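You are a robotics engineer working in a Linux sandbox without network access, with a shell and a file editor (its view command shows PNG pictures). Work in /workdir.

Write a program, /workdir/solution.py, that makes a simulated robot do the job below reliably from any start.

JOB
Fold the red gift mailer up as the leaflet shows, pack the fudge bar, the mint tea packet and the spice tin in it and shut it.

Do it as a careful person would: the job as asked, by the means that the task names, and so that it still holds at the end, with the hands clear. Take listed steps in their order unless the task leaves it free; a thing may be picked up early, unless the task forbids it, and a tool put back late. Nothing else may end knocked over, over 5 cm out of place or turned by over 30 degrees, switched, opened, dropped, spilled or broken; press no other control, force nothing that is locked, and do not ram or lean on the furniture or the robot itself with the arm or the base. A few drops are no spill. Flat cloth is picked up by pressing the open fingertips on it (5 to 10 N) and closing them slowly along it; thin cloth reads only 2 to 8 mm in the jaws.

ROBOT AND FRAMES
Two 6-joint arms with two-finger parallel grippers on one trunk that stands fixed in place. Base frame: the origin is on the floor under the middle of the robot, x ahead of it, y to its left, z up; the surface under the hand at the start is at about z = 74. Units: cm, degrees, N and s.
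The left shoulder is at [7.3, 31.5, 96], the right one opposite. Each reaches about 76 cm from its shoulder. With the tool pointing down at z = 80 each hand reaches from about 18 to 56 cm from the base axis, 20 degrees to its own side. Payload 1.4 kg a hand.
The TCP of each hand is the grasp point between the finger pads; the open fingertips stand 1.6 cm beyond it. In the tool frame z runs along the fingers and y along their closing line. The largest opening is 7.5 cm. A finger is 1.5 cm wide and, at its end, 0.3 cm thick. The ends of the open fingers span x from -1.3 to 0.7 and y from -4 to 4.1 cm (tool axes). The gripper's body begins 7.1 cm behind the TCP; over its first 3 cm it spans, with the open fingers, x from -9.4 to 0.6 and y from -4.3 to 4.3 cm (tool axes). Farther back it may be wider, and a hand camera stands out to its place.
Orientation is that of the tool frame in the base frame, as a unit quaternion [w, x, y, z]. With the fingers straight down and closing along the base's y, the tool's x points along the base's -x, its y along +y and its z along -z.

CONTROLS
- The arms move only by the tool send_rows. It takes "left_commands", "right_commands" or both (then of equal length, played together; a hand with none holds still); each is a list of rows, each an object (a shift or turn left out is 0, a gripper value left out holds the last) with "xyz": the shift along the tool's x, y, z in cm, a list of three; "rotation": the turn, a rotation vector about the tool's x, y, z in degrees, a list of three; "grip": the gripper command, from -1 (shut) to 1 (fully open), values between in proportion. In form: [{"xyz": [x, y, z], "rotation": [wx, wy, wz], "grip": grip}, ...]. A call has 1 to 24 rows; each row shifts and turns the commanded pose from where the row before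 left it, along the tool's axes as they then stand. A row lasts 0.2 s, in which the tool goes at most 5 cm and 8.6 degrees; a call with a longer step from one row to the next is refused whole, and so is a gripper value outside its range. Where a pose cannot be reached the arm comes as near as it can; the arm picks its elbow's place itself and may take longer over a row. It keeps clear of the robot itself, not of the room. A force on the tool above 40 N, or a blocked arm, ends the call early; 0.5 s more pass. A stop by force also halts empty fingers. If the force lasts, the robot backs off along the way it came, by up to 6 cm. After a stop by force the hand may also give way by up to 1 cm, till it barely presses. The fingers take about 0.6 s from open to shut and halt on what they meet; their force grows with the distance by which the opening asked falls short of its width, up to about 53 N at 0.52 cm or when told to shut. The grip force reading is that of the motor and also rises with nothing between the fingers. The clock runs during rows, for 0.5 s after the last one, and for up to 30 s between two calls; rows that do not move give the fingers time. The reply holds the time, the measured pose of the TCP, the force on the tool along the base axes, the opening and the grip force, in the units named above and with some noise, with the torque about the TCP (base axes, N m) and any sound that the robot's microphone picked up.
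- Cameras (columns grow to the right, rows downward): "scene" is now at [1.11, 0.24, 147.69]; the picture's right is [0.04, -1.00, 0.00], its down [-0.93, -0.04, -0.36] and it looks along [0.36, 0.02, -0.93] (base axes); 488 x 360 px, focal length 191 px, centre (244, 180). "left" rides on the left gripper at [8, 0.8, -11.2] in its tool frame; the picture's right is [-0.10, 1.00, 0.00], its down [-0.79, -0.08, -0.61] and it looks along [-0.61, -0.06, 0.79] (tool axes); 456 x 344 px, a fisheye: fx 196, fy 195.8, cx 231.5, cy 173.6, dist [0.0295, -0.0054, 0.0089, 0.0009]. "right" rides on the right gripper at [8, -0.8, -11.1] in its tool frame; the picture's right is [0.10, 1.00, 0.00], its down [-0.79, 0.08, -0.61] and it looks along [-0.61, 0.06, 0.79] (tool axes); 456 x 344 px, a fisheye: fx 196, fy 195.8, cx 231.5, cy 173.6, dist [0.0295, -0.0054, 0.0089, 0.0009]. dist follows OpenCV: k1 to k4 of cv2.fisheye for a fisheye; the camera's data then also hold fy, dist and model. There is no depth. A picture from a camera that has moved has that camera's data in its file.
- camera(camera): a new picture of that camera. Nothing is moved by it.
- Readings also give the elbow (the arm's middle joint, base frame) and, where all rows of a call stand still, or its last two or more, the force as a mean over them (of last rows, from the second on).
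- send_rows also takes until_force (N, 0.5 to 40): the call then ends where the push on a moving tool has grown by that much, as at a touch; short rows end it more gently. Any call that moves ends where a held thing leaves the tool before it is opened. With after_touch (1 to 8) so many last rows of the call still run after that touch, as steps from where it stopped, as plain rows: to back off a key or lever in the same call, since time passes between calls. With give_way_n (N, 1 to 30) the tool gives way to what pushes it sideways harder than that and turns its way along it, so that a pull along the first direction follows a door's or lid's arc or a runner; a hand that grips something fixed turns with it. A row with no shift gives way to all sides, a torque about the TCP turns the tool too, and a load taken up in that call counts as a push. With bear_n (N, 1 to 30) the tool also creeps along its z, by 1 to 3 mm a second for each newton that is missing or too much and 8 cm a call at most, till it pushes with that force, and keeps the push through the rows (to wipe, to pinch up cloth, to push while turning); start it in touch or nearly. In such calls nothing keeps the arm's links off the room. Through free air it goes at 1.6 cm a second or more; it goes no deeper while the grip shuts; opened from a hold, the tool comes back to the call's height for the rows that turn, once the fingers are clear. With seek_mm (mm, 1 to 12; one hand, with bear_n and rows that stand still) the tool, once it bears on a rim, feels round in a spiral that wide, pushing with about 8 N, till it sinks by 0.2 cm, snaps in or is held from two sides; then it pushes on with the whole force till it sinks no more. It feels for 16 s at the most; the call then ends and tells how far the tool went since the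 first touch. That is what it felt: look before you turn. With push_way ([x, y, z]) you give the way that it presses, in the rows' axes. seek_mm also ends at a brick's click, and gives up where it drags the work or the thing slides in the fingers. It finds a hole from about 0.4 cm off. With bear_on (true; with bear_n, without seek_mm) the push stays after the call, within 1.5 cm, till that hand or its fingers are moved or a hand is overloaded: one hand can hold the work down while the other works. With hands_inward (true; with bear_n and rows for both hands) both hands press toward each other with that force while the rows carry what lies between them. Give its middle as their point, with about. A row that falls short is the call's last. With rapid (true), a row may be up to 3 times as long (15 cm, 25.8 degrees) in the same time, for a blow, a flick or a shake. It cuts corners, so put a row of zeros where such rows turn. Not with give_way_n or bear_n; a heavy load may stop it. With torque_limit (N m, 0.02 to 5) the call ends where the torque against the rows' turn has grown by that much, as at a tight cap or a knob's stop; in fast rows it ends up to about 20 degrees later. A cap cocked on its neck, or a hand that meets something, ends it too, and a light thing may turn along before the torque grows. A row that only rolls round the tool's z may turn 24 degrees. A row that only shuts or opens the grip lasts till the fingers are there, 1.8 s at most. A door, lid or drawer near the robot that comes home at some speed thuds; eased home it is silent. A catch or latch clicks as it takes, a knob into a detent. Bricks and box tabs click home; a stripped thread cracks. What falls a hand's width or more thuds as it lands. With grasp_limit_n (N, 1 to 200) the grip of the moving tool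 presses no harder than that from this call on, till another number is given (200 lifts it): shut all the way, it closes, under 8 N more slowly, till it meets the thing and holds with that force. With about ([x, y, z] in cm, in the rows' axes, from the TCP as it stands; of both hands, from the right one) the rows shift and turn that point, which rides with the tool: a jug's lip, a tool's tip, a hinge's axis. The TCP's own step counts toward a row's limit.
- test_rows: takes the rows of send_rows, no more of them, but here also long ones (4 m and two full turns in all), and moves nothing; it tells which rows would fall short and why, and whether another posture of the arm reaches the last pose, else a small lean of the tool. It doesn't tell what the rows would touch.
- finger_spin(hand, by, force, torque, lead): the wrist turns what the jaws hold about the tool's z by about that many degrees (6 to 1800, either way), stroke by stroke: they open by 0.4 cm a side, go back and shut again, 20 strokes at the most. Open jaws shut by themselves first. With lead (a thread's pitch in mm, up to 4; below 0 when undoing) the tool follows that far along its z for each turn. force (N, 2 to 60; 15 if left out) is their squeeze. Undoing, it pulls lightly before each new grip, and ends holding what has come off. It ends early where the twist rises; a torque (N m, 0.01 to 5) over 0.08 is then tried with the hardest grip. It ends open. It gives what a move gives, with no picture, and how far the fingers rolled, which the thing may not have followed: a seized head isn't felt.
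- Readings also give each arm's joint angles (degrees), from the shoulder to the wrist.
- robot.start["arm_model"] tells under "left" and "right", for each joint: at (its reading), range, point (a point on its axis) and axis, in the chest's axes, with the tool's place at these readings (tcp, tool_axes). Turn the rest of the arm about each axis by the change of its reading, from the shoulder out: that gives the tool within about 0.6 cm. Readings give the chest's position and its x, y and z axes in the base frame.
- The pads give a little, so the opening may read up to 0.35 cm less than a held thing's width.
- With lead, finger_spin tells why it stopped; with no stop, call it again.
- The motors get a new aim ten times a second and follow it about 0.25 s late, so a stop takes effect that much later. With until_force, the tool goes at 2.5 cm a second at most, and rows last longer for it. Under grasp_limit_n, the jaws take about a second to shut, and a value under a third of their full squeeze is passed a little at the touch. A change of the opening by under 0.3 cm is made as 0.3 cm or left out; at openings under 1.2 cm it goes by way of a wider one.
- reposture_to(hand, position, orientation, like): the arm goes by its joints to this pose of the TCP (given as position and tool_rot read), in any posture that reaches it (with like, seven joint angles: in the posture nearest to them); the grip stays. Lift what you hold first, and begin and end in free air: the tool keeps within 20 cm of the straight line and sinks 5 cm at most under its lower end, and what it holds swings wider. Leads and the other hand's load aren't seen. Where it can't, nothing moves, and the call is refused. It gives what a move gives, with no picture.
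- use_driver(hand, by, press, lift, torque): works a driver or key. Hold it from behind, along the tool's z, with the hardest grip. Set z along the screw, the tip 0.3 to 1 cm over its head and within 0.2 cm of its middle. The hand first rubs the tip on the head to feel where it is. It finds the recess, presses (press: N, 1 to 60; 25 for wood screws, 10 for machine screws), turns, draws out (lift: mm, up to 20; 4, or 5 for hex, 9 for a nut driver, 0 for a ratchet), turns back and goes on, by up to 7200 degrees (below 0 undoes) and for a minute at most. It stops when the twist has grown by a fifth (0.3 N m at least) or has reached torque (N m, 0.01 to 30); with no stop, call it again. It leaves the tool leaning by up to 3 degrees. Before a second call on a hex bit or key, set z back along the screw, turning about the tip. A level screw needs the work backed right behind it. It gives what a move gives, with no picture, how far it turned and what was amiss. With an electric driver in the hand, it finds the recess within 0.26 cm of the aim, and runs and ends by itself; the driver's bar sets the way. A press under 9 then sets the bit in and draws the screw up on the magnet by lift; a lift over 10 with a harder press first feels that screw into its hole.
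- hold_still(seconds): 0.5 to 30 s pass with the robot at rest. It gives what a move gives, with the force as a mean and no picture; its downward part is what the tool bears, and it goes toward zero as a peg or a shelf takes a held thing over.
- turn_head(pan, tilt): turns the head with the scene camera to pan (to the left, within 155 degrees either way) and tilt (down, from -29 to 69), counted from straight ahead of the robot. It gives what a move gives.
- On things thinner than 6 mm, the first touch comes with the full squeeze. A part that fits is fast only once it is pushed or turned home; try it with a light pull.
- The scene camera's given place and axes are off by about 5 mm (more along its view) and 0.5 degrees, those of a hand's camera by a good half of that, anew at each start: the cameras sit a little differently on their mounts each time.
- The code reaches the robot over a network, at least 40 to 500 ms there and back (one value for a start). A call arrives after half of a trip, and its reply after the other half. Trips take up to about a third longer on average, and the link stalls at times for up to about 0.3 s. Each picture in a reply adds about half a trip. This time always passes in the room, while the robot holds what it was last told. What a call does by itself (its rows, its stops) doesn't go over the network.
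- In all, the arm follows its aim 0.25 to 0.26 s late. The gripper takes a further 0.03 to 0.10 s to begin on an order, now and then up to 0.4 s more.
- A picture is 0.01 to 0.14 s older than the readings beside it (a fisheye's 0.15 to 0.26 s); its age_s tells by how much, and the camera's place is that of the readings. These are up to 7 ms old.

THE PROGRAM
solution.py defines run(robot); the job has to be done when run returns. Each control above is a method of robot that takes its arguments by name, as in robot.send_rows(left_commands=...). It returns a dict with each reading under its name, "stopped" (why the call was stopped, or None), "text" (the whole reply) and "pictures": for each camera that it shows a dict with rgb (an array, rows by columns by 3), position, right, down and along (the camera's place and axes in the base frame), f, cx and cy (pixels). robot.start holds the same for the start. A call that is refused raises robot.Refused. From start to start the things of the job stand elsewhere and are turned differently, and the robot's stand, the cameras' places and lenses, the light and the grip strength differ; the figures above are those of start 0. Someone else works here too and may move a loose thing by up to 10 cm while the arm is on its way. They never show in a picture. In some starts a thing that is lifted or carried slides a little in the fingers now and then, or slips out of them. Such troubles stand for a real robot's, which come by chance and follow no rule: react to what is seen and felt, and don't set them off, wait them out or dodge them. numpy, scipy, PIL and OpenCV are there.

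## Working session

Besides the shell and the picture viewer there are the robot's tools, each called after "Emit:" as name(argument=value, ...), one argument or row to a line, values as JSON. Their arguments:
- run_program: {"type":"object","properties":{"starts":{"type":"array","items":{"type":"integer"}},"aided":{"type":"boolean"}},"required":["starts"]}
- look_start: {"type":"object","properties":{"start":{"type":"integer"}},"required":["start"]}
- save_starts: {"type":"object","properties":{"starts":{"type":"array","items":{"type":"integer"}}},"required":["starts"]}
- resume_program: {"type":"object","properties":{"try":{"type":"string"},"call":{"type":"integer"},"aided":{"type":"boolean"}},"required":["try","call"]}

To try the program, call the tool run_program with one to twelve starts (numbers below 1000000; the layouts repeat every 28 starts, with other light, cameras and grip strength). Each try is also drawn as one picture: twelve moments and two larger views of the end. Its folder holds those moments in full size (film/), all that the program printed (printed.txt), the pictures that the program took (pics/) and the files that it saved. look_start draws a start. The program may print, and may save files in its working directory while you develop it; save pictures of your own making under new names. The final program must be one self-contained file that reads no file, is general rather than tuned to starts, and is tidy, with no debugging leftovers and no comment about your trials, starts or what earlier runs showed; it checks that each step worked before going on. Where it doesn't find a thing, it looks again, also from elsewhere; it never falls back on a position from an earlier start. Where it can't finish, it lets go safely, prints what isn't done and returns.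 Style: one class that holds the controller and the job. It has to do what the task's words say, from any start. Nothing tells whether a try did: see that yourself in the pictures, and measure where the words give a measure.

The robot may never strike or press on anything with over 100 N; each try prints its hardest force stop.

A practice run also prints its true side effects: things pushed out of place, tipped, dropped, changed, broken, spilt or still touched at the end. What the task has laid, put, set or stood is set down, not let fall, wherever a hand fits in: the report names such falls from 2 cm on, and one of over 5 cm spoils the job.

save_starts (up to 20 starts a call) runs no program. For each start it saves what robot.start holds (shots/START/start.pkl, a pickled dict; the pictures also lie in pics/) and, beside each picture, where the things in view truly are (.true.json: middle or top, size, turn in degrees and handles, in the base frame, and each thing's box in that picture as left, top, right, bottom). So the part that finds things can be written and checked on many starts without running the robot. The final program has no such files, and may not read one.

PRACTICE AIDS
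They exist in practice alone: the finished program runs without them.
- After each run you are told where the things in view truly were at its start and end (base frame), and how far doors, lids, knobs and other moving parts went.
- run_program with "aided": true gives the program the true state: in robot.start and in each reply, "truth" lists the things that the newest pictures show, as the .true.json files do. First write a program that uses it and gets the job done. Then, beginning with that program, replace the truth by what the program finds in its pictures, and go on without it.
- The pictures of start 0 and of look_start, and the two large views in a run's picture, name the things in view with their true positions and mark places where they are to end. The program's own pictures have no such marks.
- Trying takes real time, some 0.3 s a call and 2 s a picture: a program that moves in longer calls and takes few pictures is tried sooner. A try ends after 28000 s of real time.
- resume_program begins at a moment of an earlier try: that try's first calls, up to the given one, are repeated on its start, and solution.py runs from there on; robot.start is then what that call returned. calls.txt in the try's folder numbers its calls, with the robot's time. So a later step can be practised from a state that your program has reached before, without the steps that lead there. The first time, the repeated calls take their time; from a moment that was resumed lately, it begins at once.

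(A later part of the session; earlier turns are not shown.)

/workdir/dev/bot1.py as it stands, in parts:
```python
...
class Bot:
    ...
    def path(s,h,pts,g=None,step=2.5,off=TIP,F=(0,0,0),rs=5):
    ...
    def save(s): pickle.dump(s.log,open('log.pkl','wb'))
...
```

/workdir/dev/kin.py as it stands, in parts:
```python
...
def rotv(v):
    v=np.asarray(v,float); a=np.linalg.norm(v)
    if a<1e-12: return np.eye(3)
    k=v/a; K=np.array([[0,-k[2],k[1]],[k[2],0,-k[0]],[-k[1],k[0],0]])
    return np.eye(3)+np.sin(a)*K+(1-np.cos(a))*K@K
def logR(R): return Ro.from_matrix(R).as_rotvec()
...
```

View /workdir/v/a.png

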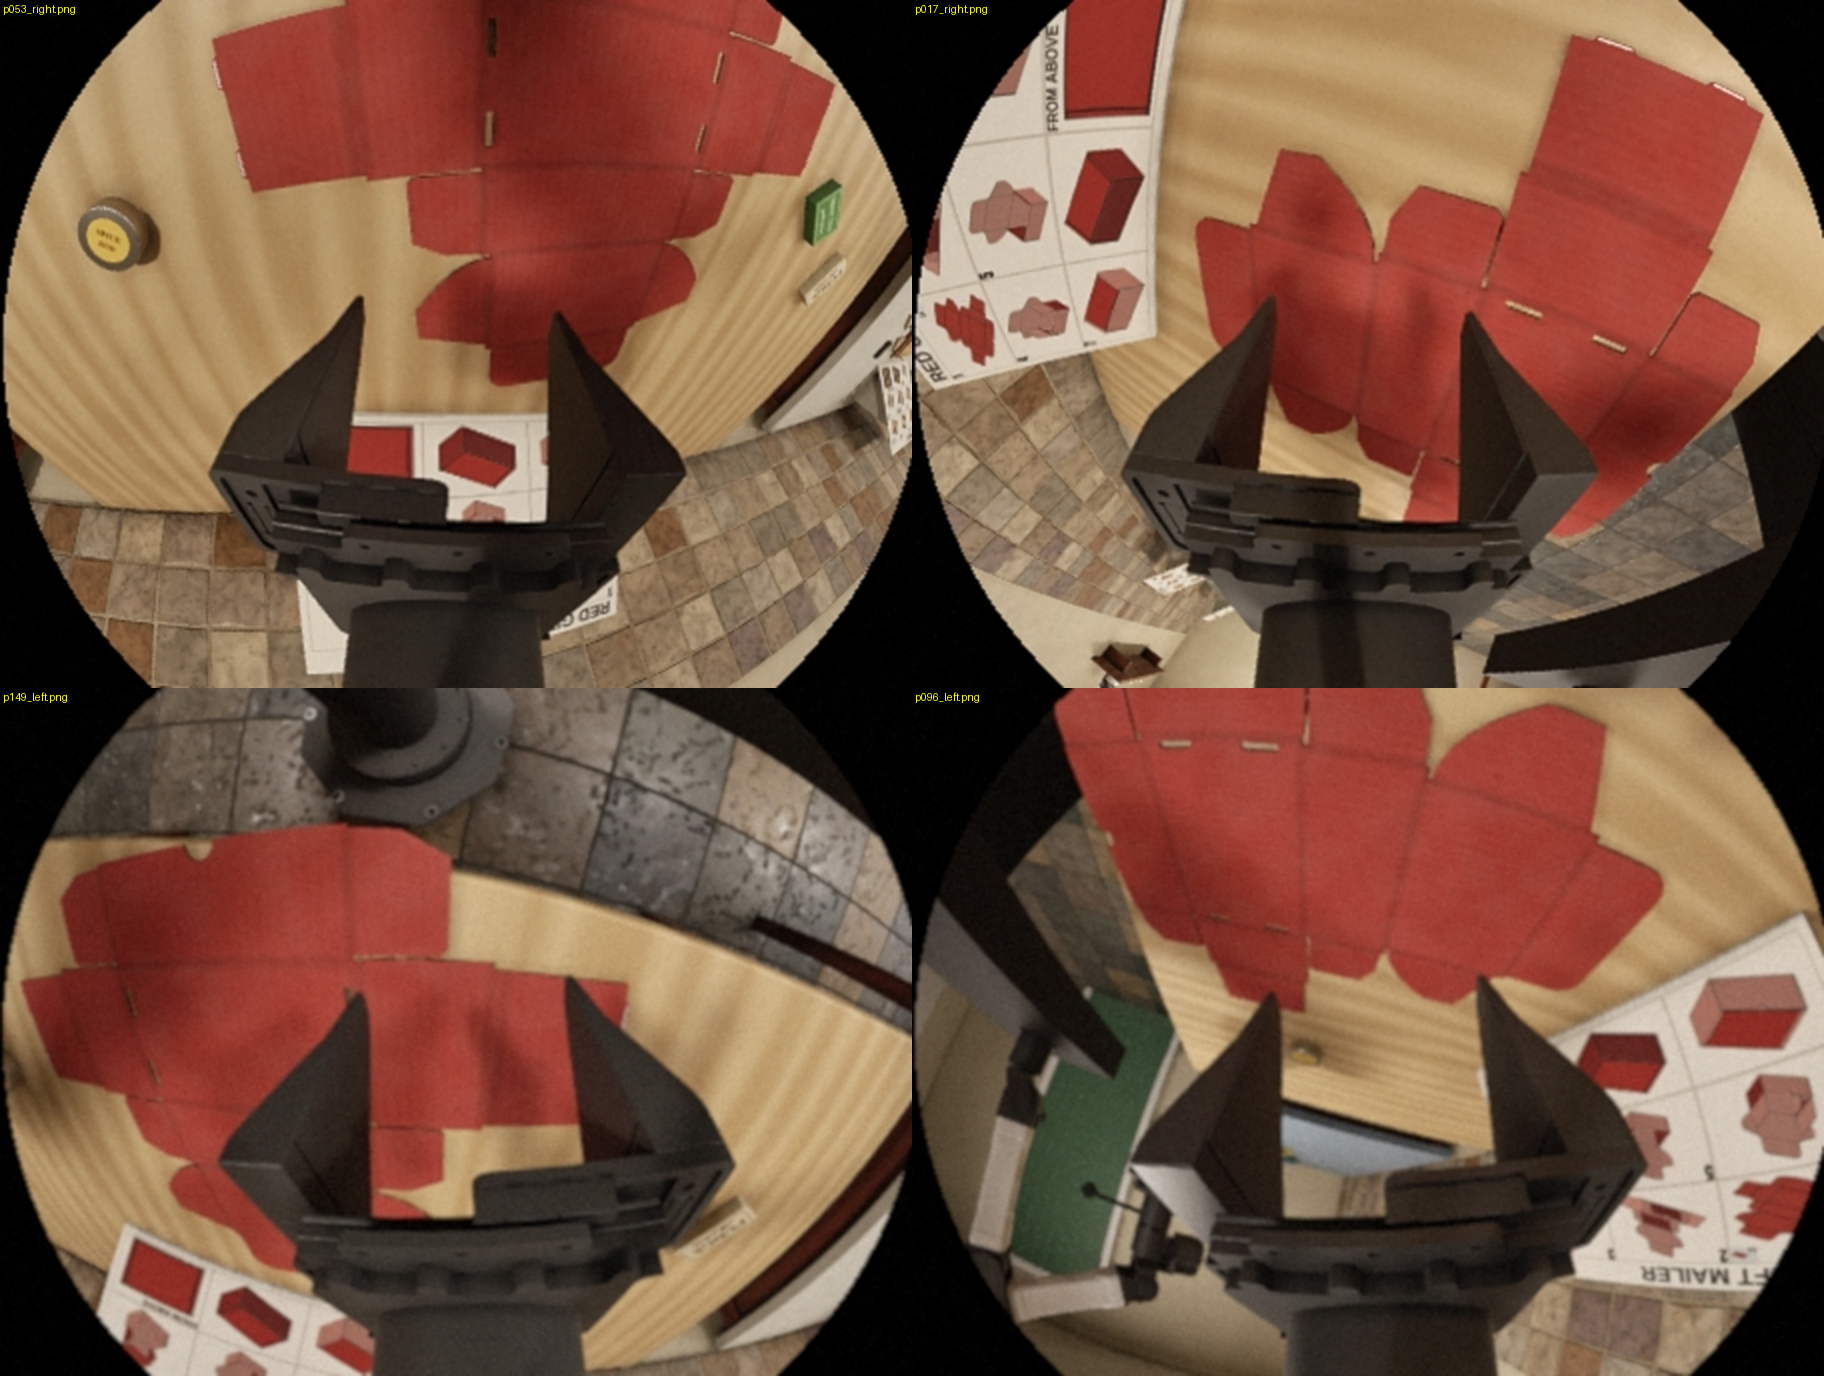

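```bash
cd /workdir; cat > dev/vis0.py <<'E'
import numpy as np, cv2, pickle, glob
from kin import *
from scipy.ndimage import map_coordinates
np.set_printoptions(precision=2,suppress=True,linewidth=200)
def campose(P): return np.array(P['position'],float),Ro.from_matrix(np.column_stack([P['right'],P['down'],P['along']])).as_matrix()
def proj(P,X):
    if P.get('model')=='fisheye':
        r=np.hypot(X[...,0],X[...,1])+1e-9; t=np.arctan2(r,X[...,2]); k=P['dist']; t2=t*t
        s=t*(1+t2*(k[0]+t2*(k[1]+t2*(k[2]+t2*k[3]))))/r
        return np.stack([P['cx']+P['f']*s*X[...,0],P['cy']+P['fy']*s*X[...,1]],-1)
    return np.stack([P['cx']+P['f']*X[...,0]/X[...,2],P['cy']+P['f']*X[...,1]/X[...,2]],-1)
def rays(P,u):
    x=(u[...,0]-P['cx'])/P['f']; y=(u[...,1]-P['cy'])/P.get('fy',P['f'])
    if P.get('model')=='fisheye':
        r=np.hypot(x,y)+1e-9; k=P['dist']; t=r.copy()
        for i in range(8):
            t2=t*t; t=t-(t*(1+t2*(k[0]+t2*(k[1]+t2*(k[2]+t2*k[3]))))-r)/(1+t2*(3*k[0]+t2*(5*k[1]+t2*(7*k[2]+t2*9*k[3]))))
        return np.stack([np.sin(t)*x/r,np.sin(t)*y/r,np.cos(t)],-1)
    d=np.stack([x,y,np.ones_like(x)],-1); return d/np.linalg.norm(d,axis=-1,keepdims=True)
def redness(rgb):
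    f=cv2.GaussianBlur(rgb.astype(np.float32),(0,0),0.6); return (f[...,0]-f[...,1])/(f[...,0]+f[...,1]+12)
def samp(im,u): return map_coordinates(im,[u[...,1],u[...,0]],order=1,mode='nearest')
E
cat > dev/c1.py <<'E'
from vis0 import *
import sys
half=[(0,-11.9),(.7,-12.2),(1,-12.95),(9,-12.95),(12.3,-12.6),(14.05,-11),(14.05,-5.85),(14.05,-5.65),(17.3,-5.65),(17.3,-5.2),(24.2,-5.2),(24.2,5.2),(17.3,5.2),(17.3,5.65),(14.05,5.65),(14.05,11),(12.3,12.6),(8.5,12.95),(11,14.5),(13,16.7),(14.3,19.3),(13.8,21.5),(8.19,23.6),(8.19,29.5),(7,30.5),(0,30.5)]
import os
if os.path.exists('dev/half.npy'): half=np.load('dev/half.npy')
half=np.array(half); poly=np.vstack([half,half[::-1]*[-1,1]])
S=20; O=np.array([35,25.])
m=np.zeros((65*S,70*S),np.uint8); cv2.fillPoly(m,[np.round((poly+O)*S*16).astype(np.int32)],1,shift=4)
sdf=(cv2.distanceTransform(1-m,cv2.DIST_L2,5)-cv2.distanceTransform(m,cv2.DIST_L2,5))/S
def fit(P):
    t=[t for t in P['truth'] if t['name']=='red gift mailer']
    global box
    if t: box=t[0]
    c=np.array([*box['centre'][:2],74.]); B=rotv([0,0,np.radians(box['yaw'])])
    p,R=campose(P); p=(p-c)@B; R=B.T@R
    rgb=P['rgb'].astype(np.float32); rd=redness(P['rgb'])
    cs,_=cv2.findContours(cv2.resize((rd).astype(np.float32),None,fx=3,fy=3,interpolation=cv2.INTER_LINEAR).__gt__(0.27).astype(np.uint8),cv2.RETR_LIST,cv2.CHAIN_APPROX_NONE)
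    u=np.vstack([(k[::4,0]+.5)/3-.5 for k in cs if len(k)>150])
    gx=cv2.Sobel(cv2.GaussianBlur(rd,(0,0),1.2),cv2.CV_32F,1,0); gy=cv2.Sobel(cv2.GaussianBlur(rd,(0,0),1.2),cv2.CV_32F,0,1)
    n=-np.stack([samp(gx,u),samp(gy,u)],1); n/=np.linalg.norm(n,axis=1,keepdims=True)+1e-9
    out=np.stack([samp(rgb[...,k],u+4*n) for k in range(3)],1)
    ok=(out[:,0]>100)&(out[:,2]<0.72*out[:,0])&(samp(rd,u+4*n)<0.2)
    u=u[ok]; n=n[ok]
    ts=np.linspace(-3,3,25); G=samp(rgb[...,1],u[:,None]+ts[:,None]*n[:,None]); G=(G-G[:,:3].mean(1,keepdims=True))/(G[:,-3:].mean(1,keepdims=True)-G[:,:3].mean(1,keepdims=True)+1e-3)
    u=u+n*(3.125-np.clip(G,0,1).sum(1)*.25)[:,None]
    d=rays(P,u); d2=rays(P,u+n)
    def hit(p,R,d):
        D=d@R.T; return (p+D*((0.3-p[2])/np.minimum(D[:,2],-.05))[:,None])[:,:2]
    def res(x):
        X=hit(p+x[:3],rotv(x[3:])@R,d); return samp(sdf,(X+O)*S)
    p0,R0=p.copy(),R.copy()
    for sc in [40,30,20,15,10,10,6,6,4,4,3,2,2,1.5,1.5,1,1,1,1,1]:
        px=np.linalg.norm(hit(p,R,d)-hit(p,R,d2),axis=1)+1e-3
        r=res(np.zeros(6)); e=np.array([.02]*3+[.001]*3)
        J=np.stack([(res(np.eye(6)[k]*e[k])-res(-np.eye(6)[k]*e[k]))/2/e[k] for k in range(6)],1)
        w=1/(1+(r/px/sc)**2)**2/px**2*(px<.6)/sc**2
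        Pr=np.diag([1]*3+[200]*3)*2.
        x=-np.linalg.solve((J.T*w)@J+Pr,(J.T*w)@r+Pr@np.r_[p-p0,logR(R@R0.T)])
        p=p+x[:3]; R=rotv(x[3:])@R
    inl=(np.abs(r/px)<1.5)&(px<.6)
    return dict(p=p,R=R,p0=p0,R0=R0,c=c,B=B,n=inl.sum(),N=len(r),rms=np.sqrt(np.mean((r/px)[inl]**2)),X=hit(p,R,d),px=px,H=(J.T*w)@J)
if __name__=='__main__':
  for run in ('014_start12','014_start20'):
    out={}
    gx,gy=np.meshgrid(np.arange(-27,27,.03),np.arange(33,-15,-.03)); G=np.stack([gx,gy,0*gx+.3],-1); acc=np.zeros(gx.shape+(3,),np.float32); W=np.zeros(gx.shape,np.float32)
    for f in sorted(glob.glob(f'runs/{run}/p*t.pkl')):
        P=pickle.load(open(f,'rb')); o=fit(P); out[f]=o
        print(f[-14:-4],o['n'],o['N'],'%.2f'%o['rms'],o['B']@(o['p']-o['p0']),np.degrees(o['B']@logR(o['R']@o['R0'].T)))
        if o['n']>0.6*o['N'] and run=='014_start20':
            Xc=((G-o['p'])@o['R']).astype(np.float32); u=proj(P,Xc).astype(np.float32); im=cv2.remap(P['rgb'],u[...,0],u[...,1],cv2.INTER_CUBIC)
            ok=(u[...,1]>3)&(u[...,1]<140)&(np.hypot(u[...,0]-228,u[...,1]-172)<220)
            w=ok*(o['p'][2]/np.linalg.norm(Xc,axis=-1)**3*300)**3; acc+=im*w[...,None]; W+=w
    pickle.dump(out,open(f'dev/fit_{run}.pkl','wb'))
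  im=(acc/(W[...,None]+1e-12)).clip(0,255).astype(np.uint8)
  cv2.imwrite('v/mosaic.png',im[...,::-1])
E
PYTHONPATH=dev python3 dev/c1.py | awk 'NR%2==0'
```

```text
Traceback (most recent call last):
  File "/workdir/dev/c1.py", line 1, in <module>
    from vis0 import *
  File "/workdir/dev/vis0.py", line 1, in <module>
    import numpy as np, cv2, pickle, glob
ModuleNotFoundError: No module named 'cv2'
```

View /workdir/v/mosaic.png

```text
The path /workdir/v/mosaic.png does not exist. Please provide a valid path.
```

```bash
cd /workdir; echo $PYTHONPATH; python3 dev/c1.py | awk 'NR%2==0'
```

```text
p008_right 344 455 0.72 [ 0.03 -0.32  0.11] [1.35 2.21 0.43]
p014_right 400 478 0.69 [ 0.16 -0.04 -0.24] [-0.44  2.69  1.14]
p020_right 167 281 0.60 [-0.02  0.39 -0.  ] [0.57 1.55 0.39]
p026_right 331 431 0.73 [ 0.01 -0.03 -0.04] [0.61 2.13 0.9 ]
p032_right 178 265 0.66 [-0.02  0.31  0.14] [ 2.77  0.46 -0.1 ]
p038_right 226 428 0.62 [ 0.12 -0.29 -0.48] [-0.31  1.26  1.75]
p044_right 362 440 0.68 [0.16 0.07 0.39] [1.03 2.66 1.16]
p050_right 273 465 0.72 [ 0.21 -0.34  0.17] [0.15 2.1  1.17]
p056_right 320 458 0.68 [ 0.35 -0.48 -0.39] [0.87 2.78 1.24]
p062_right 299 430 0.63 [-0.08 -0.46 -0.11] [-0.16  1.95  1.25]
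p068_right 223 273 0.58 [ 0.15 -0.16 -0.44] [0.14 2.27 1.84]
p074_right 369 544 0.55 [ 0.23 -0.54  0.2 ] [0.57 1.49 1.13]
/p081_left 208 425 0.73 [-0.    1.06 -0.16] [1.63 3.75 0.27]
/p087_left 425 531 0.62 [ 0.24  0.87 -0.19] [2.71 1.62 1.33]
/p093_left 260 453 0.63 [0.27 0.21 0.42] [0.63 4.59 0.6 ]
/p099_left 344 502 0.52 [0.13 0.98 0.09] [1.85 2.44 0.98]
/p105_left 199 296 0.58 [ 0.19  1.3  -0.07] [2.58 2.58 1.02]
/p111_left 272 444 0.74 [ 0.01  0.89 -0.29] [0.37 3.44 0.51]
/p118_left 324 398 0.57 [ 0.14 -0.24  0.5 ] [-0.25  2.72  1.23]
/p124_left 282 490 0.75 [ 0.07 -0.12  0.81] [-0.88  2.93  0.86]
/p130_left 213 421 0.66 [ 0.05  0.91 -0.03] [1.45 4.21 0.74]
/p137_left 235 327 0.56 [ 0.36  0.85 -0.34] [1.67 3.17 0.49]
/p143_left 400 509 0.68 [-0.21 -0.    0.51] [1.56 2.15 0.85]
/p149_left 296 444 0.63 [ 0.69 -0.04  0.54] [0.79 1.89 1.47]
p008_right 328 502 0.68 [-0.75  0.42  0.78] [-1.06 -0.39 -1.51]
p014_right 296 393 0.67 [-0.53 -0.42  0.54] [-0.98  0.43 -1.51]
p020_right 184 317 0.56 [-0.54 -0.56  0.23] [-0.4   1.51 -1.25]
p026_right 263 365 0.74 [-0.8  -0.43  0.43] [-0.42  0.94 -1.75]
p032_right 118 245 0.58 [-0.84 -0.17  0.75] [-0.66  0.5  -1.24]
p038_right 285 518 0.61 [-0.35 -0.02  0.3 ] [-0.8   2.28 -1.04]
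p044_right 297 451 0.72 [-0.74  0.67  0.66] [-0.67  0.56 -1.59]
p050_right 276 489 0.61 [-0.21 -0.06  0.72] [-1.6   2.04 -1.41]
p056_right 312 372 0.75 [-0.66 -0.17  0.42] [-0.04  0.4  -1.44]
p062_right 417 583 0.66 [-0.57  0.04  0.14] [-0.67  0.43 -1.41]
p068_right 347 465 0.75 [-0.05 -0.24  0.44] [-1.8   1.93 -0.97]
p074_right 330 543 0.56 [-0.21  0.06  0.3 ] [-0.61  0.87 -1.56]
/p081_left 236 377 0.55 [ 0.65 -0.61  0.64] [ 1.61 -1.14 -1.83]
/p087_left 291 382 0.62 [ 0.62  0.25 -0.42] [ 0.93 -0.35 -1.68]
/p093_left 220 475 0.53 [ 0.21 -0.19 -0.18] [ 1.56 -1.69 -1.18]
/p099_left 241 374 0.55 [ 0.44  0.14 -0.27] [ 1.01 -0.93 -1.75]
/p105_left 263 291 0.57 [0.65 0.28 0.08] [ 1.25 -1.22 -1.84]
/p111_left 271 393 0.66 [ 0.41 -0.86  0.39] [ 1.22 -0.66 -2.26]
/p118_left 439 480 0.67 [ 0.   -0.13 -0.42] [ 0.23 -1.53 -2.16]
/p124_left 153 380 0.68 [0.33 0.04 0.83] [ 1.64 -2.02 -2.12]
/p130_left 155 319 0.51 [ 0.24 -0.49  0.83] [ 1.7  -0.97 -1.41]
/p137_left 269 365 0.64 [ 0.58  0.56 -0.72] [ 1.58 -1.21 -2.34]
/p143_left 291 470 0.67 [ 1.05 -0.35  0.1 ] [ 1.02  1.35 -2.65]
/p149_left 401 602 0.62 [-0.05  0.27 -0.31] [-0.55 -1.03 -1.8 ]
```

View /workdir/v/mosaic.png

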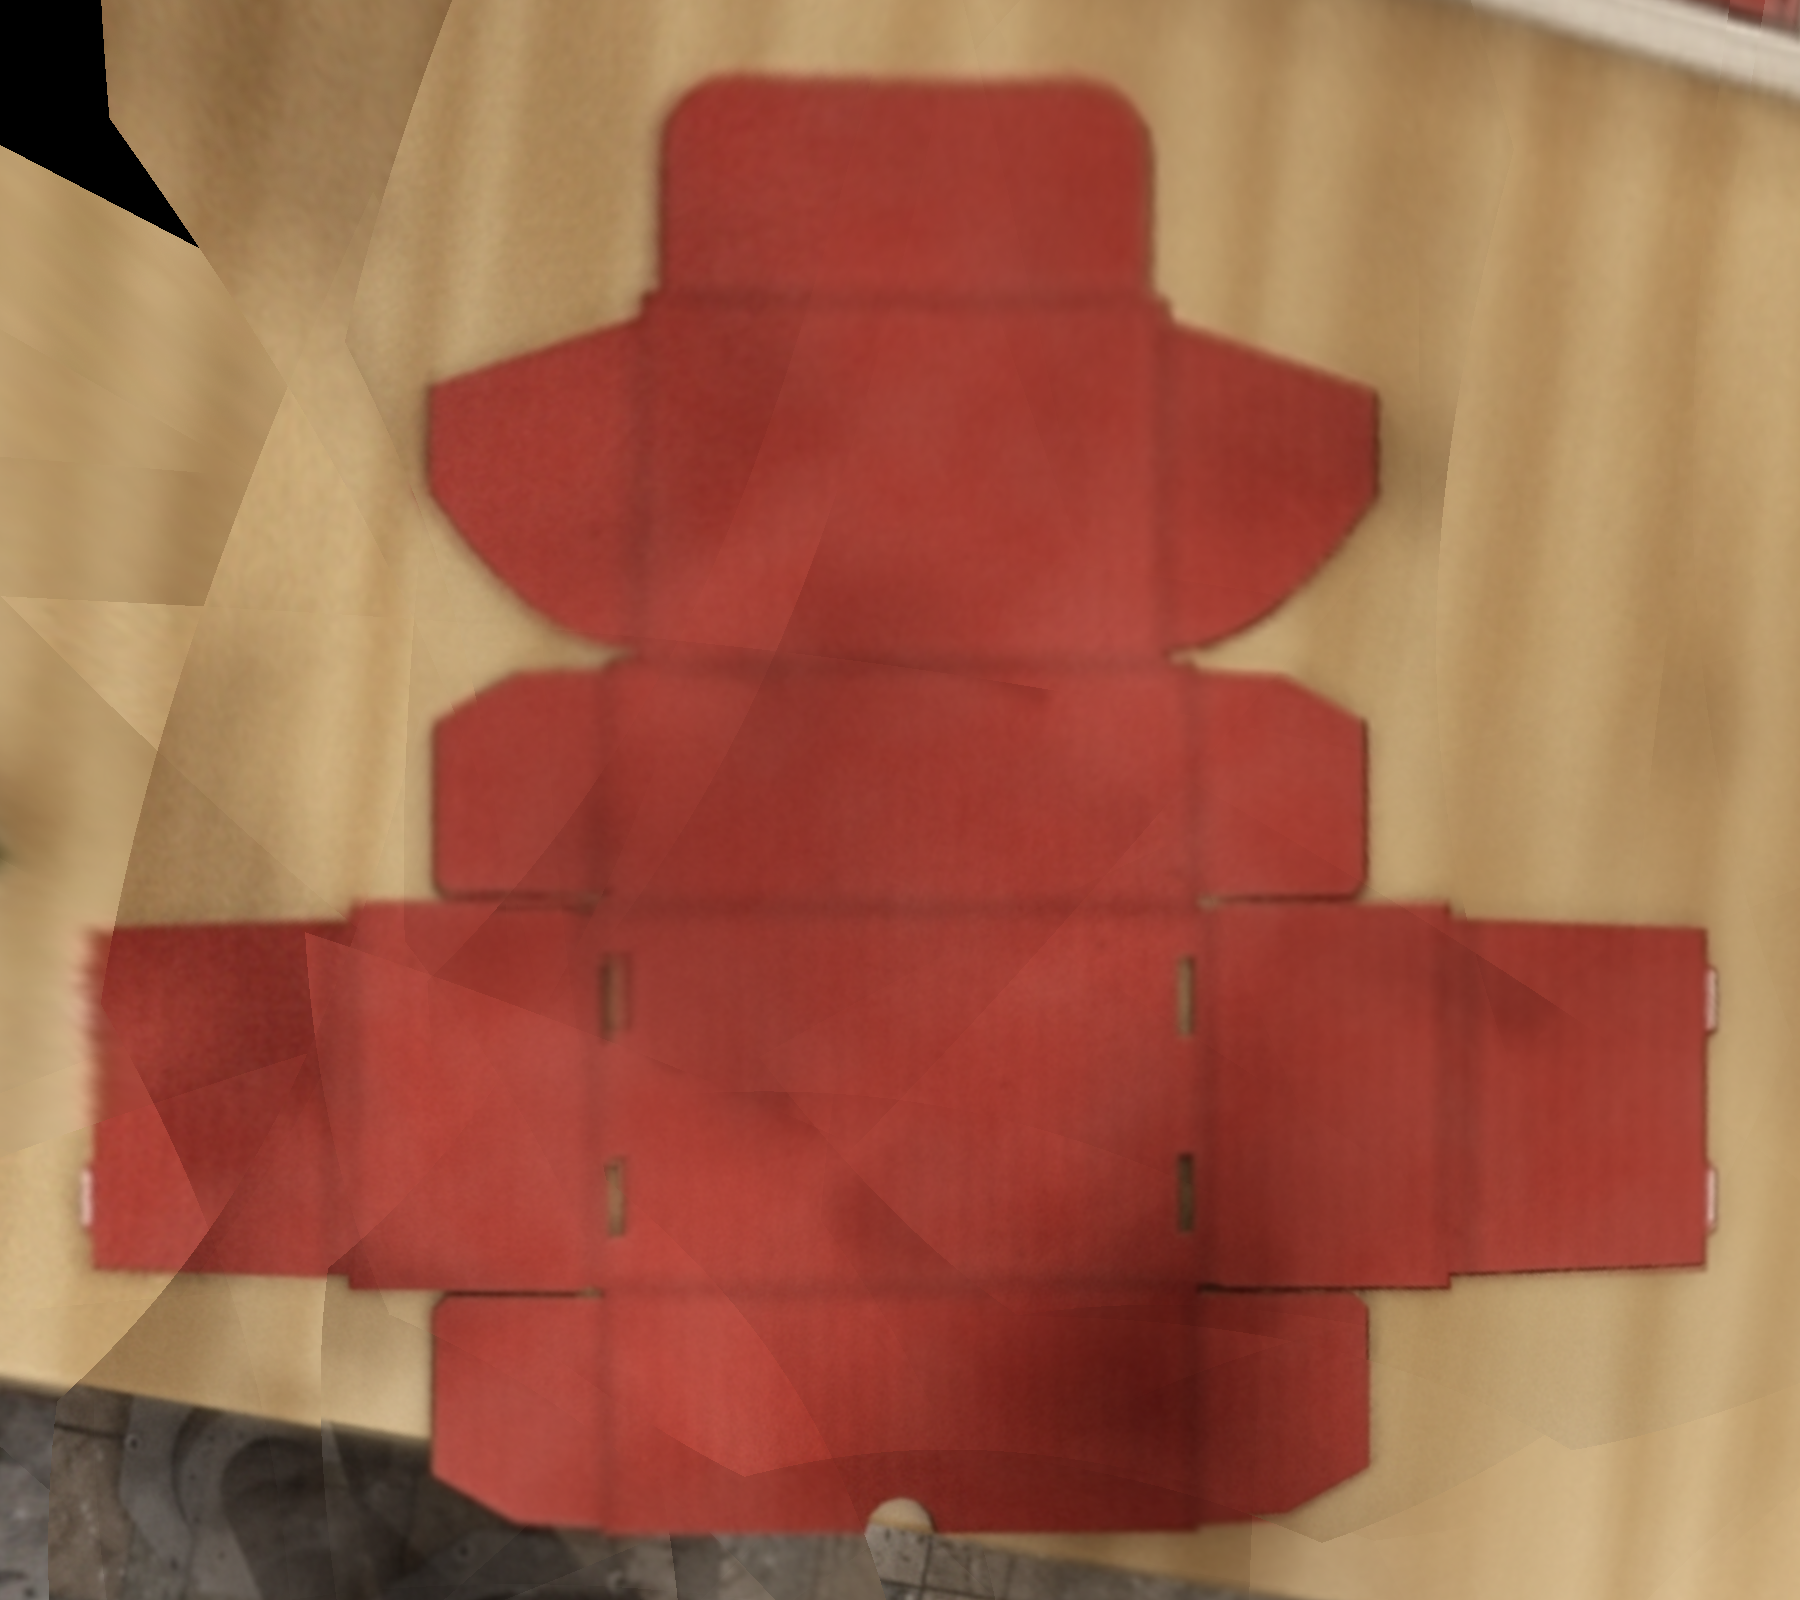

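```bash
cd /workdir; python3 - <<'E'
import numpy as np
half=[(0,-11.95),(.5,-12.08),(.87,-12.45),(1,-12.95),(9,-12.95),(9,-12.65),(11.6,-12.5),(14.05,-11.05),(14.05,-6.2),(13.7,-5.85),(13.7,-5.7),(16.5,-5.7),(16.5,-5.25),(24.2,-5.05),(24.2,5.05),(16.5,5.25),(16.5,5.7),(13.7,5.7),(13.7,5.85),(14.05,6.2),(14.05,11.05),(11.6,12.5),(9,12.65),(8.9,12.95),(8.2,13.1),(8.2,13.4),(9.9,13.9),(11.6,15.1),(13.1,16.7),(14.3,18.3),(14.3,21.2),(8.1,23.4),(8.0,23.95),(7.45,23.95),(7.45,28.4),(7.25,29.3),(6.8,29.95),(6.15,30.4),(5.3,30.55),(0,30.55)]
np.save('dev/half.npy',half)
E
python3 dev/c1.py | awk '{s+=$4;n+=$2;N+=$3} END{print s/NR,n/N}'
cat > dev/c2.py <<'E'
from c1 import *
F=pickle.load(open('dev/fit_014_start20.pkl','rb')); F.update(pickle.load(open('dev/fit_014_start12.pkl','rb')))
X=np.vstack([o['X'][o['px']<.2] for o in F.values() if o['n']>.6*o['N']]); X[:,0]=np.abs(X[:,0])
for a,b in zip(half[:-1],half[1:]):
    L=np.linalg.norm(b-a); t=(b-a)/L; n=np.array([t[1],-t[0]]); s=(X-a)@t; d=(X-a)@n
    if L>.8: print(a,b,[ (int(m.sum()),round(float(np.median(d[m])),2)) if m.any() else None for m in [(s>L*i/2)&(s<L*(i+1)/2)&(abs(d)<.4) for i in range(2)]])
E
python3 dev/c2.py
```

```text
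0.562604 0.73488
[  1.   -12.95] [  9.   -12.95] [(979, 0.0), (1200, -0.01)]
[  9.   -12.65] [ 11.6 -12.5] [(409, 0.07), (384, 0.04)]
[ 11.6 -12.5] [ 14.05 -11.05] [(374, 0.02), (380, 0.05)]
[ 14.05 -11.05] [14.05 -6.2 ] [(787, 0.03), (944, 0.03)]
[13.7 -5.7] [16.5 -5.7] [(709, 0.09), (605, 0.06)]
[16.5  -5.25] [24.2  -5.05] [(1603, 0.09), (1175, 0.02)]
[24.2  -5.05] [24.2   5.05] [(1198, 0.02), (1094, 0.01)]
[24.2   5.05] [16.5   5.25] [(939, 0.05), (868, 0.11)]
[16.5  5.7] [13.7  5.7] [(314, 0.07), (330, 0.09)]
[14.05  6.2 ] [14.05 11.05] [(517, 0.03), (409, 0.03)]
[14.05 11.05] [11.6 12.5] [(217, 0.04), (220, 0.02)]
[11.6 12.5] [ 9.   12.65] [(201, 0.03), (174, 0.05)]
[ 8.2 13.4] [ 9.9 13.9] [(33, 0.3), (71, 0.28)]
[ 9.9 13.9] [11.6 15.1] [(65, 0.3), (63, 0.27)]
[11.6 15.1] [13.1 16.7] [(68, 0.28), (60, 0.29)]
[13.1 16.7] [14.3 18.3] [(63, 0.28), (77, 0.23)]
[14.3 18.3] [14.3 21.2] [(140, 0.06), (120, 0.04)]
[14.3 21.2] [ 8.1 23.4] [(171, 0.01), (162, -0.01)]
[ 7.45 23.95] [ 7.45 28.4 ] [(122, 0.08), (77, 0.04)]
[ 7.45 28.4 ] [ 7.25 29.3 ] [(13, 0.03), (13, 0.03)]
[ 6.15 30.4 ] [ 5.3  30.55] [(2, 0.07), (1, 0.08)]
[ 5.3  30.55] [ 0.   30.55] [(12, 0.06), (1, 0.03)]
```

```bash
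cd /workdir; python3 - <<'E'
import numpy as np
half=[(0,-11.95),(.5,-12.08),(.87,-12.45),(1,-12.95),(9,-12.95),(9,-12.7),(11.6,-12.52),(14.05,-11.08),(14.05,-6.2),(13.7,-5.85),(13.7,-5.76),(16.5,-5.76),(16.5,-5.35),(24.2,-5.05),(24.2,5.05),(16.5,5.35),(16.5,5.76),(13.7,5.76),(13.7,5.85),(14.05,6.2),(14.05,11.08),(11.6,12.52),(9,12.7),(8.9,12.95),(8.2,13.0),(8.2,13.15),(10.0,13.63),(11.75,14.88),(13.3,16.55),(14.34,17.95),(14.34,21.18),(8.1,23.4),(8.0,23.95),(7.48,23.95),(7.48,28.4),(7.27,29.3),(6.8,29.95),(6.15,30.42),(5.3,30.58),(0,30.58)]
np.save('dev/half.npy',half)
E
python3 dev/c1.py | awk '{s+=$4;n+=$2;N+=$3} END{print s/NR,n/N}'
cat > dev/c3.py <<'E'
from vis0 import *
from scipy.optimize import least_squares
d=pickle.load(open('/workdir/shots/0/start.pkl','rb')); ARM={h:Arm(d['arm_model'][h],np.array([0,0,96.])) for h in('left','right')}
def load(run,h):
    F=pickle.load(open(f'dev/fit_{run}.pkl','rb')); D=[]; L=pickle.load(open(f'runs/{run}/log.pkl','rb'))
    for f,o in F.items():
        if h not in f: continue
        P=pickle.load(open(f,'rb')); r=P['r']; p,R=np.array(r[h+'_position']),q2R(r[h+'_tool_rot'])
        q=ARM[h].ik(p,R,np.radians(np.array(r[h+'_joint angles'])[J6]))[0]
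        pc,Rc=campose(P); l=[l for l in L if l['r']['time']==r['time']][0]
        p,R=ARM[h].fk(q)
        D.append(dict(o,q=q,cp=(pc-p)@R,cR=R.T@Rc,dirn=l['S']['dirn'][h],F=np.array(r[h+'_wrist_force'])))
    return D
def grav(A,q):
    p,R,J,P=A.fk(q,True); ax=J[3:].T
    pts=[(P[1]+P[2])/2,(P[2]+P[3])/2,(P[3]+P[4])/2,p+R@[-3,0,-12]]; ms=[1.4,1.0,.4,1.0]; up=[1,2,3,5]
    return np.array([sum(ax[j]@np.cross(x-P[j],[0,0,-9.8*m]) for x,m,u in zip(pts,ms,up) if u>=j) for j in range(6)])/100
if __name__=='__main__':
 for run in ('014_start12','014_start20'):
  for h in ('right','left'):
    D=load(run,h); A=ARM[h]
    for o in D: o['g']=grav(A,o['q'])
    print(run,h,'mount',np.mean([o['cp'] for o in D],0),np.std([o['cp'] for o in D],0), 'g',np.mean([o['g'] for o in D],0),np.std([o['g'] for o in D],0))
    for name,use in (('off',[0]),('off+g',[0,1]),('off+dir',[0,2]),('off+g+sg',[0,1,3]),('off+lin',[0,4]),('all',[0,1,2,3,4])):
        m=np.zeros((5,6)); m[use]=1
        def model(x,o):
            k=x[12:].reshape(5,6)*m; dq=k[0]+k[1]*o['g']+k[2]*o['dirn']+k[3]*np.tanh(o['g']/.1)+k[4]*(o['q']-np.mean([o['q'] for o in D],0))
            p,R=A.fk(o['q']+np.radians(dq)); pc=p+R@(o['cp']+x[:3]); Rc=R@rotv(np.radians(x[3:6]))@o['cR']
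            B=rotv([0,0,np.radians(x[8])])@o['B']; pc=(pc-o['c']-[x[6],x[7],x[9]])@B; Rc=B.T@Rc
            w=logR(Rc@o['R'].T); tip=(np.array([0,0,1.6])-o['cp'])@o['cR']
            return pc-o['p'],w,pc+Rc@tip-o['p']-o['R']@tip
        def res(x):
            r=[]
            for o in D:
                a,w,t=model(x,o); C=np.linalg.inv(o['H'])+np.diag([.03**2]*3+[.001**2]*3); r.append(np.linalg.solve(np.linalg.cholesky(C),np.r_[a,w]))
            return np.r_[np.concatenate(r),x[:3]/.2,x[3:6]/.4,x[6:8]/.05,x[8]/.3,x[9]/.02,x[10:12],x[12:]/2]
        s=least_squares(res,np.zeros(42),loss='soft_l1'); x=s.x
        T=np.array([np.r_[o['B']@model(x,o)[2],np.degrees(o['B']@model(x,o)[1])] for o in D])
        print('  %-9s cost %.0f'%(name,s.cost),'tip rms',T.std(0),'cam',x[:6],*[x[12:].reshape(5,6)[u] for u in use])
E
python3 dev/c3.py
```

```text
0.506146 0.783757
014_start12 right mount [  8.09  -0.77 -11.11] [0.04 0.07 0.03] g [ 0.    7.79  4.5   0.37  0.03 -0.01] [0.   2.02 0.34 0.3  0.13 0.04]
  off       cost 285 tip rms [0.13 0.15 0.14 0.49 0.24 0.21] cam [ 0.03  0.32  0.01 -0.03  0.01 -0.19] [-0.77  0.12  0.31  1.77 -2.34 -1.22]
  off+g     cost 261 tip rms [0.11 0.16 0.13 0.45 0.26 0.22] cam [ 0.04  0.29  0.14 -0.16 -0.04 -0.19] [-0.86 -0.32 -0.05  1.88 -2.24 -1.43] [-0.    0.03  0.04  0.72 -0.47  1.09]
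  off+dir   cost 253 tip rms [0.12 0.14 0.14 0.49 0.25 0.21] cam [ 0.06  0.3  -0.05 -0.07  0.   -0.18] [-0.75  0.38  0.01  1.8  -2.27 -1.15] [-0.14 -0.07 -0.07 -0.01  0.02 -0.1 ]
  off+g+sg  cost 260 tip rms [0.11 0.16 0.13 0.45 0.26 0.22] cam [ 0.03  0.28  0.14 -0.17 -0.04 -0.19] [-0.89 -0.16 -0.11  1.89 -2.25 -1.47] [ 0.    0.04  0.07  0.86 -0.5   0.41] [ 0.   -0.16 -0.11 -0.07 -0.01  0.09]
  off+lin   cost 250 tip rms [0.1  0.14 0.15 0.47 0.21 0.23] cam [ 0.04  0.35 -0.01 -0.11 -0.04 -0.22] [-0.93  0.41 -0.13  1.98 -2.35 -1.41] [-0.48 -0.77 -0.74 -0.85  0.26 -0.09]
  all       cost 217 tip rms [0.09 0.14 0.13 0.46 0.23 0.21] cam [ 0.06  0.33 -0.01 -0.13  0.12 -0.19] [-0.96  0.08  0.05  1.5  -2.33 -1.42] [ 0.    0.05 -0.12  1.15 -0.13  0.73] [-0.12 -0.06 -0.08  0.02 -0.08 -0.13] [ 0.    0.08  0.05  0.05  0.12 -0.33] [-0.3  -0.65 -0.14  0.24  0.57 -0.08]
014_start12 left mount [  7.98   0.78 -11.16] [0.02 0.03 0.02] g [ 0.    7.78  4.31  0.38  0.09 -0.02] [0.   2.52 0.43 0.32 0.14 0.05]
  off       cost 376 tip rms [0.13 0.19 0.2  0.4  0.32 0.26] cam [ 0.02 -0.08 -0.1  -0.09 -0.35  0.02] [-0.44  0.14  0.42  2.87 -0.11  1.14]
  off+g     cost 330 tip rms [0.1  0.18 0.2  0.38 0.3  0.26] cam [ 0.06 -0.06  0.04  0.05 -0.34  0.  ] [-0.38 -0.86 -0.22  2.81  0.04  1.04] [-0.    0.07  0.18  0.86 -0.42  0.41]
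  off+dir   cost 344 tip rms [0.12 0.17 0.19 0.44 0.31 0.22] cam [ 0.05 -0.12 -0.12 -0.13 -0.51  0.04] [-0.52  0.5  -0.01  3.11 -0.09  1.13] [-0.16 -0.1  -0.   -0.05 -0.07  0.07]
  off+g+sg  cost 324 tip rms [0.09 0.18 0.2  0.38 0.29 0.26] cam [ 0.07 -0.05  0.05  0.03 -0.32 -0.  ] [-0.4  -0.39 -0.05  2.77 -0.08  1.05] [-0.    0.06  0.15  0.81 -2.74  0.59] [ 0.   -0.39 -0.05  0.08  0.54 -0.02]
  off+lin   cost 317 tip rms [0.11 0.14 0.21 0.4  0.26 0.29] cam [-0.   -0.13 -0.21 -0.07 -0.37  0.06] [-0.46  0.22  0.51  2.77 -0.11  1.  ] [-0.61 -0.75 -0.8  -0.76  0.06  0.15]
  all       cost 284 tip rms [0.07 0.14 0.19 0.4  0.29 0.25] cam [-0.01 -0.08 -0.09 -0.02 -0.58  0.02] [-0.48 -0.42 -0.13  2.93  0.11  0.98] [-0.    0.14  0.12  0.07 -3.58 -0.43] [-0.08 -0.04 -0.   -0.03 -0.05 -0.03] [ 0.   -0.42 -0.13  0.15  0.34  0.08] [-0.45 -1.38 -0.53 -0.63 -0.65  0.14]
014_start20 right mount [  8.01  -0.72 -11.07] [0.05 0.03 0.01] g [ 0.    7.8   4.5   0.37  0.03 -0.01] [0.   2.01 0.34 0.3  0.13 0.04]
  off       cost 309 tip rms [0.13 0.14 0.13 0.5  0.4  0.25] cam [ 0.29  0.21 -0.44  0.15 -0.16 -0.08] [-0.15  0.09  0.14  0.83  0.36  1.48]
  off+g     cost 280 tip rms [0.12 0.15 0.12 0.48 0.36 0.23] cam [ 0.31  0.18 -0.28  0.07 -0.14 -0.07] [-0.24 -0.06 -0.3   0.92  0.4   1.33] [ 0.    0.01  0.03  0.71 -0.14  2.78]
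  off+dir   cost 263 tip rms [0.09 0.1  0.13 0.51 0.37 0.24] cam [ 0.32  0.22 -0.38  0.15 -0.19 -0.07] [-0.06  0.41 -0.53  1.16  0.47  1.71] [-0.19 -0.01  0.02 -0.06 -0.02 -0.18]
  off+g+sg  cost 279 tip rms [0.12 0.15 0.12 0.48 0.36 0.23] cam [ 0.31  0.18 -0.29  0.07 -0.15 -0.07] [-0.26 -0.01 -0.17  0.92  0.39  1.3 ] [0.   0.01 0.04 0.72 0.69 0.39] [-0.   -0.01 -0.17 -0.01 -0.16  0.29]
  off+lin   cost 268 tip rms [0.1  0.14 0.12 0.49 0.31 0.27] cam [ 0.33  0.22 -0.4   0.06 -0.19 -0.08] [-0.15  0.69 -0.9   1.32  0.39  1.35] [-0.71 -0.72 -0.52 -0.85  0.06 -0.14]
  all       cost 230 tip rms [0.08 0.12 0.12 0.48 0.3  0.24] cam [ 0.35  0.21 -0.38  0.05 -0.05 -0.07] [-0.09  0.04 -0.71  1.19  0.43  1.46] [-0.    0.07  0.13 -0.1   1.35  0.46] [-0.17 -0.03 -0.02  0.01 -0.1  -0.17] [ 0.    0.04 -0.71  0.05 -0.02  0.  ] [-0.11 -0.86 -0.18 -0.64  0.95  0.05]
014_start20 left mount [  8.     0.76 -11.18] [0.02 0.02 0.02] g [ 0.    7.76  4.31  0.38  0.09 -0.02] [0.   2.53 0.43 0.32 0.14 0.05]
  off       cost 418 tip rms [0.15 0.24 0.19 0.38 0.36 0.41] cam [-0.34 -0.01  0.31  0.11 -0.06  0.09] [ 0.11 -0.06  0.32  0.05  0.1  -2.6 ]
  off+g     cost 342 tip rms [0.13 0.19 0.2  0.33 0.32 0.4 ] cam [-0.33  0.02  0.62  0.22  0.08  0.06] [ 0.15 -2.46  0.83 -0.07  0.14 -2.43] [0.   0.14 0.1  1.06 0.61 2.48]
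  off+dir   cost 357 tip rms [0.16 0.22 0.18 0.34 0.35 0.38] cam [-0.38  0.    0.3   0.2  -0.01  0.08] [ 0.11  0.19 -0.13  0.29  0.09 -2.7 ] [-0.3  -0.08 -0.04 -0.09 -0.08 -0.02]
  off+g+sg  cost 332 tip rms [0.13 0.18 0.2  0.33 0.3  0.39] cam [-0.35  0.04  0.54  0.21  0.13  0.04] [ 0.17 -1.2   0.66 -0.32  0.05 -2.52] [ 0.    0.13  0.03  0.76 -1.09  0.67] [-0.   -1.2   0.66  0.2   0.36  0.18]
  off+lin   cost 318 tip rms [0.18 0.15 0.2  0.3  0.35 0.43] cam [-0.45 -0.04  0.36  0.18  0.11  0.11] [ 0.02 -0.47  0.67  0.03  0.1  -2.67] [-1.03 -0.57 -0.95 -1.04 -0.31 -0.05]
  all       cost 266 tip rms [0.14 0.14 0.18 0.3  0.32 0.37] cam [-0.44 -0.03  0.4   0.14 -0.09  0.09] [ 0.04 -0.24 -0.14  0.29  0.23 -2.72] [-0.    0.02  0.14 -0.56 -2.1   0.47] [-0.2  -0.08 -0.03 -0.   -0.11 -0.01] [ 0.   -0.24 -0.14  0.3   0.1  -0.21] [-0.67 -0.43 -0.67 -1.2  -0.89 -0.15]
```

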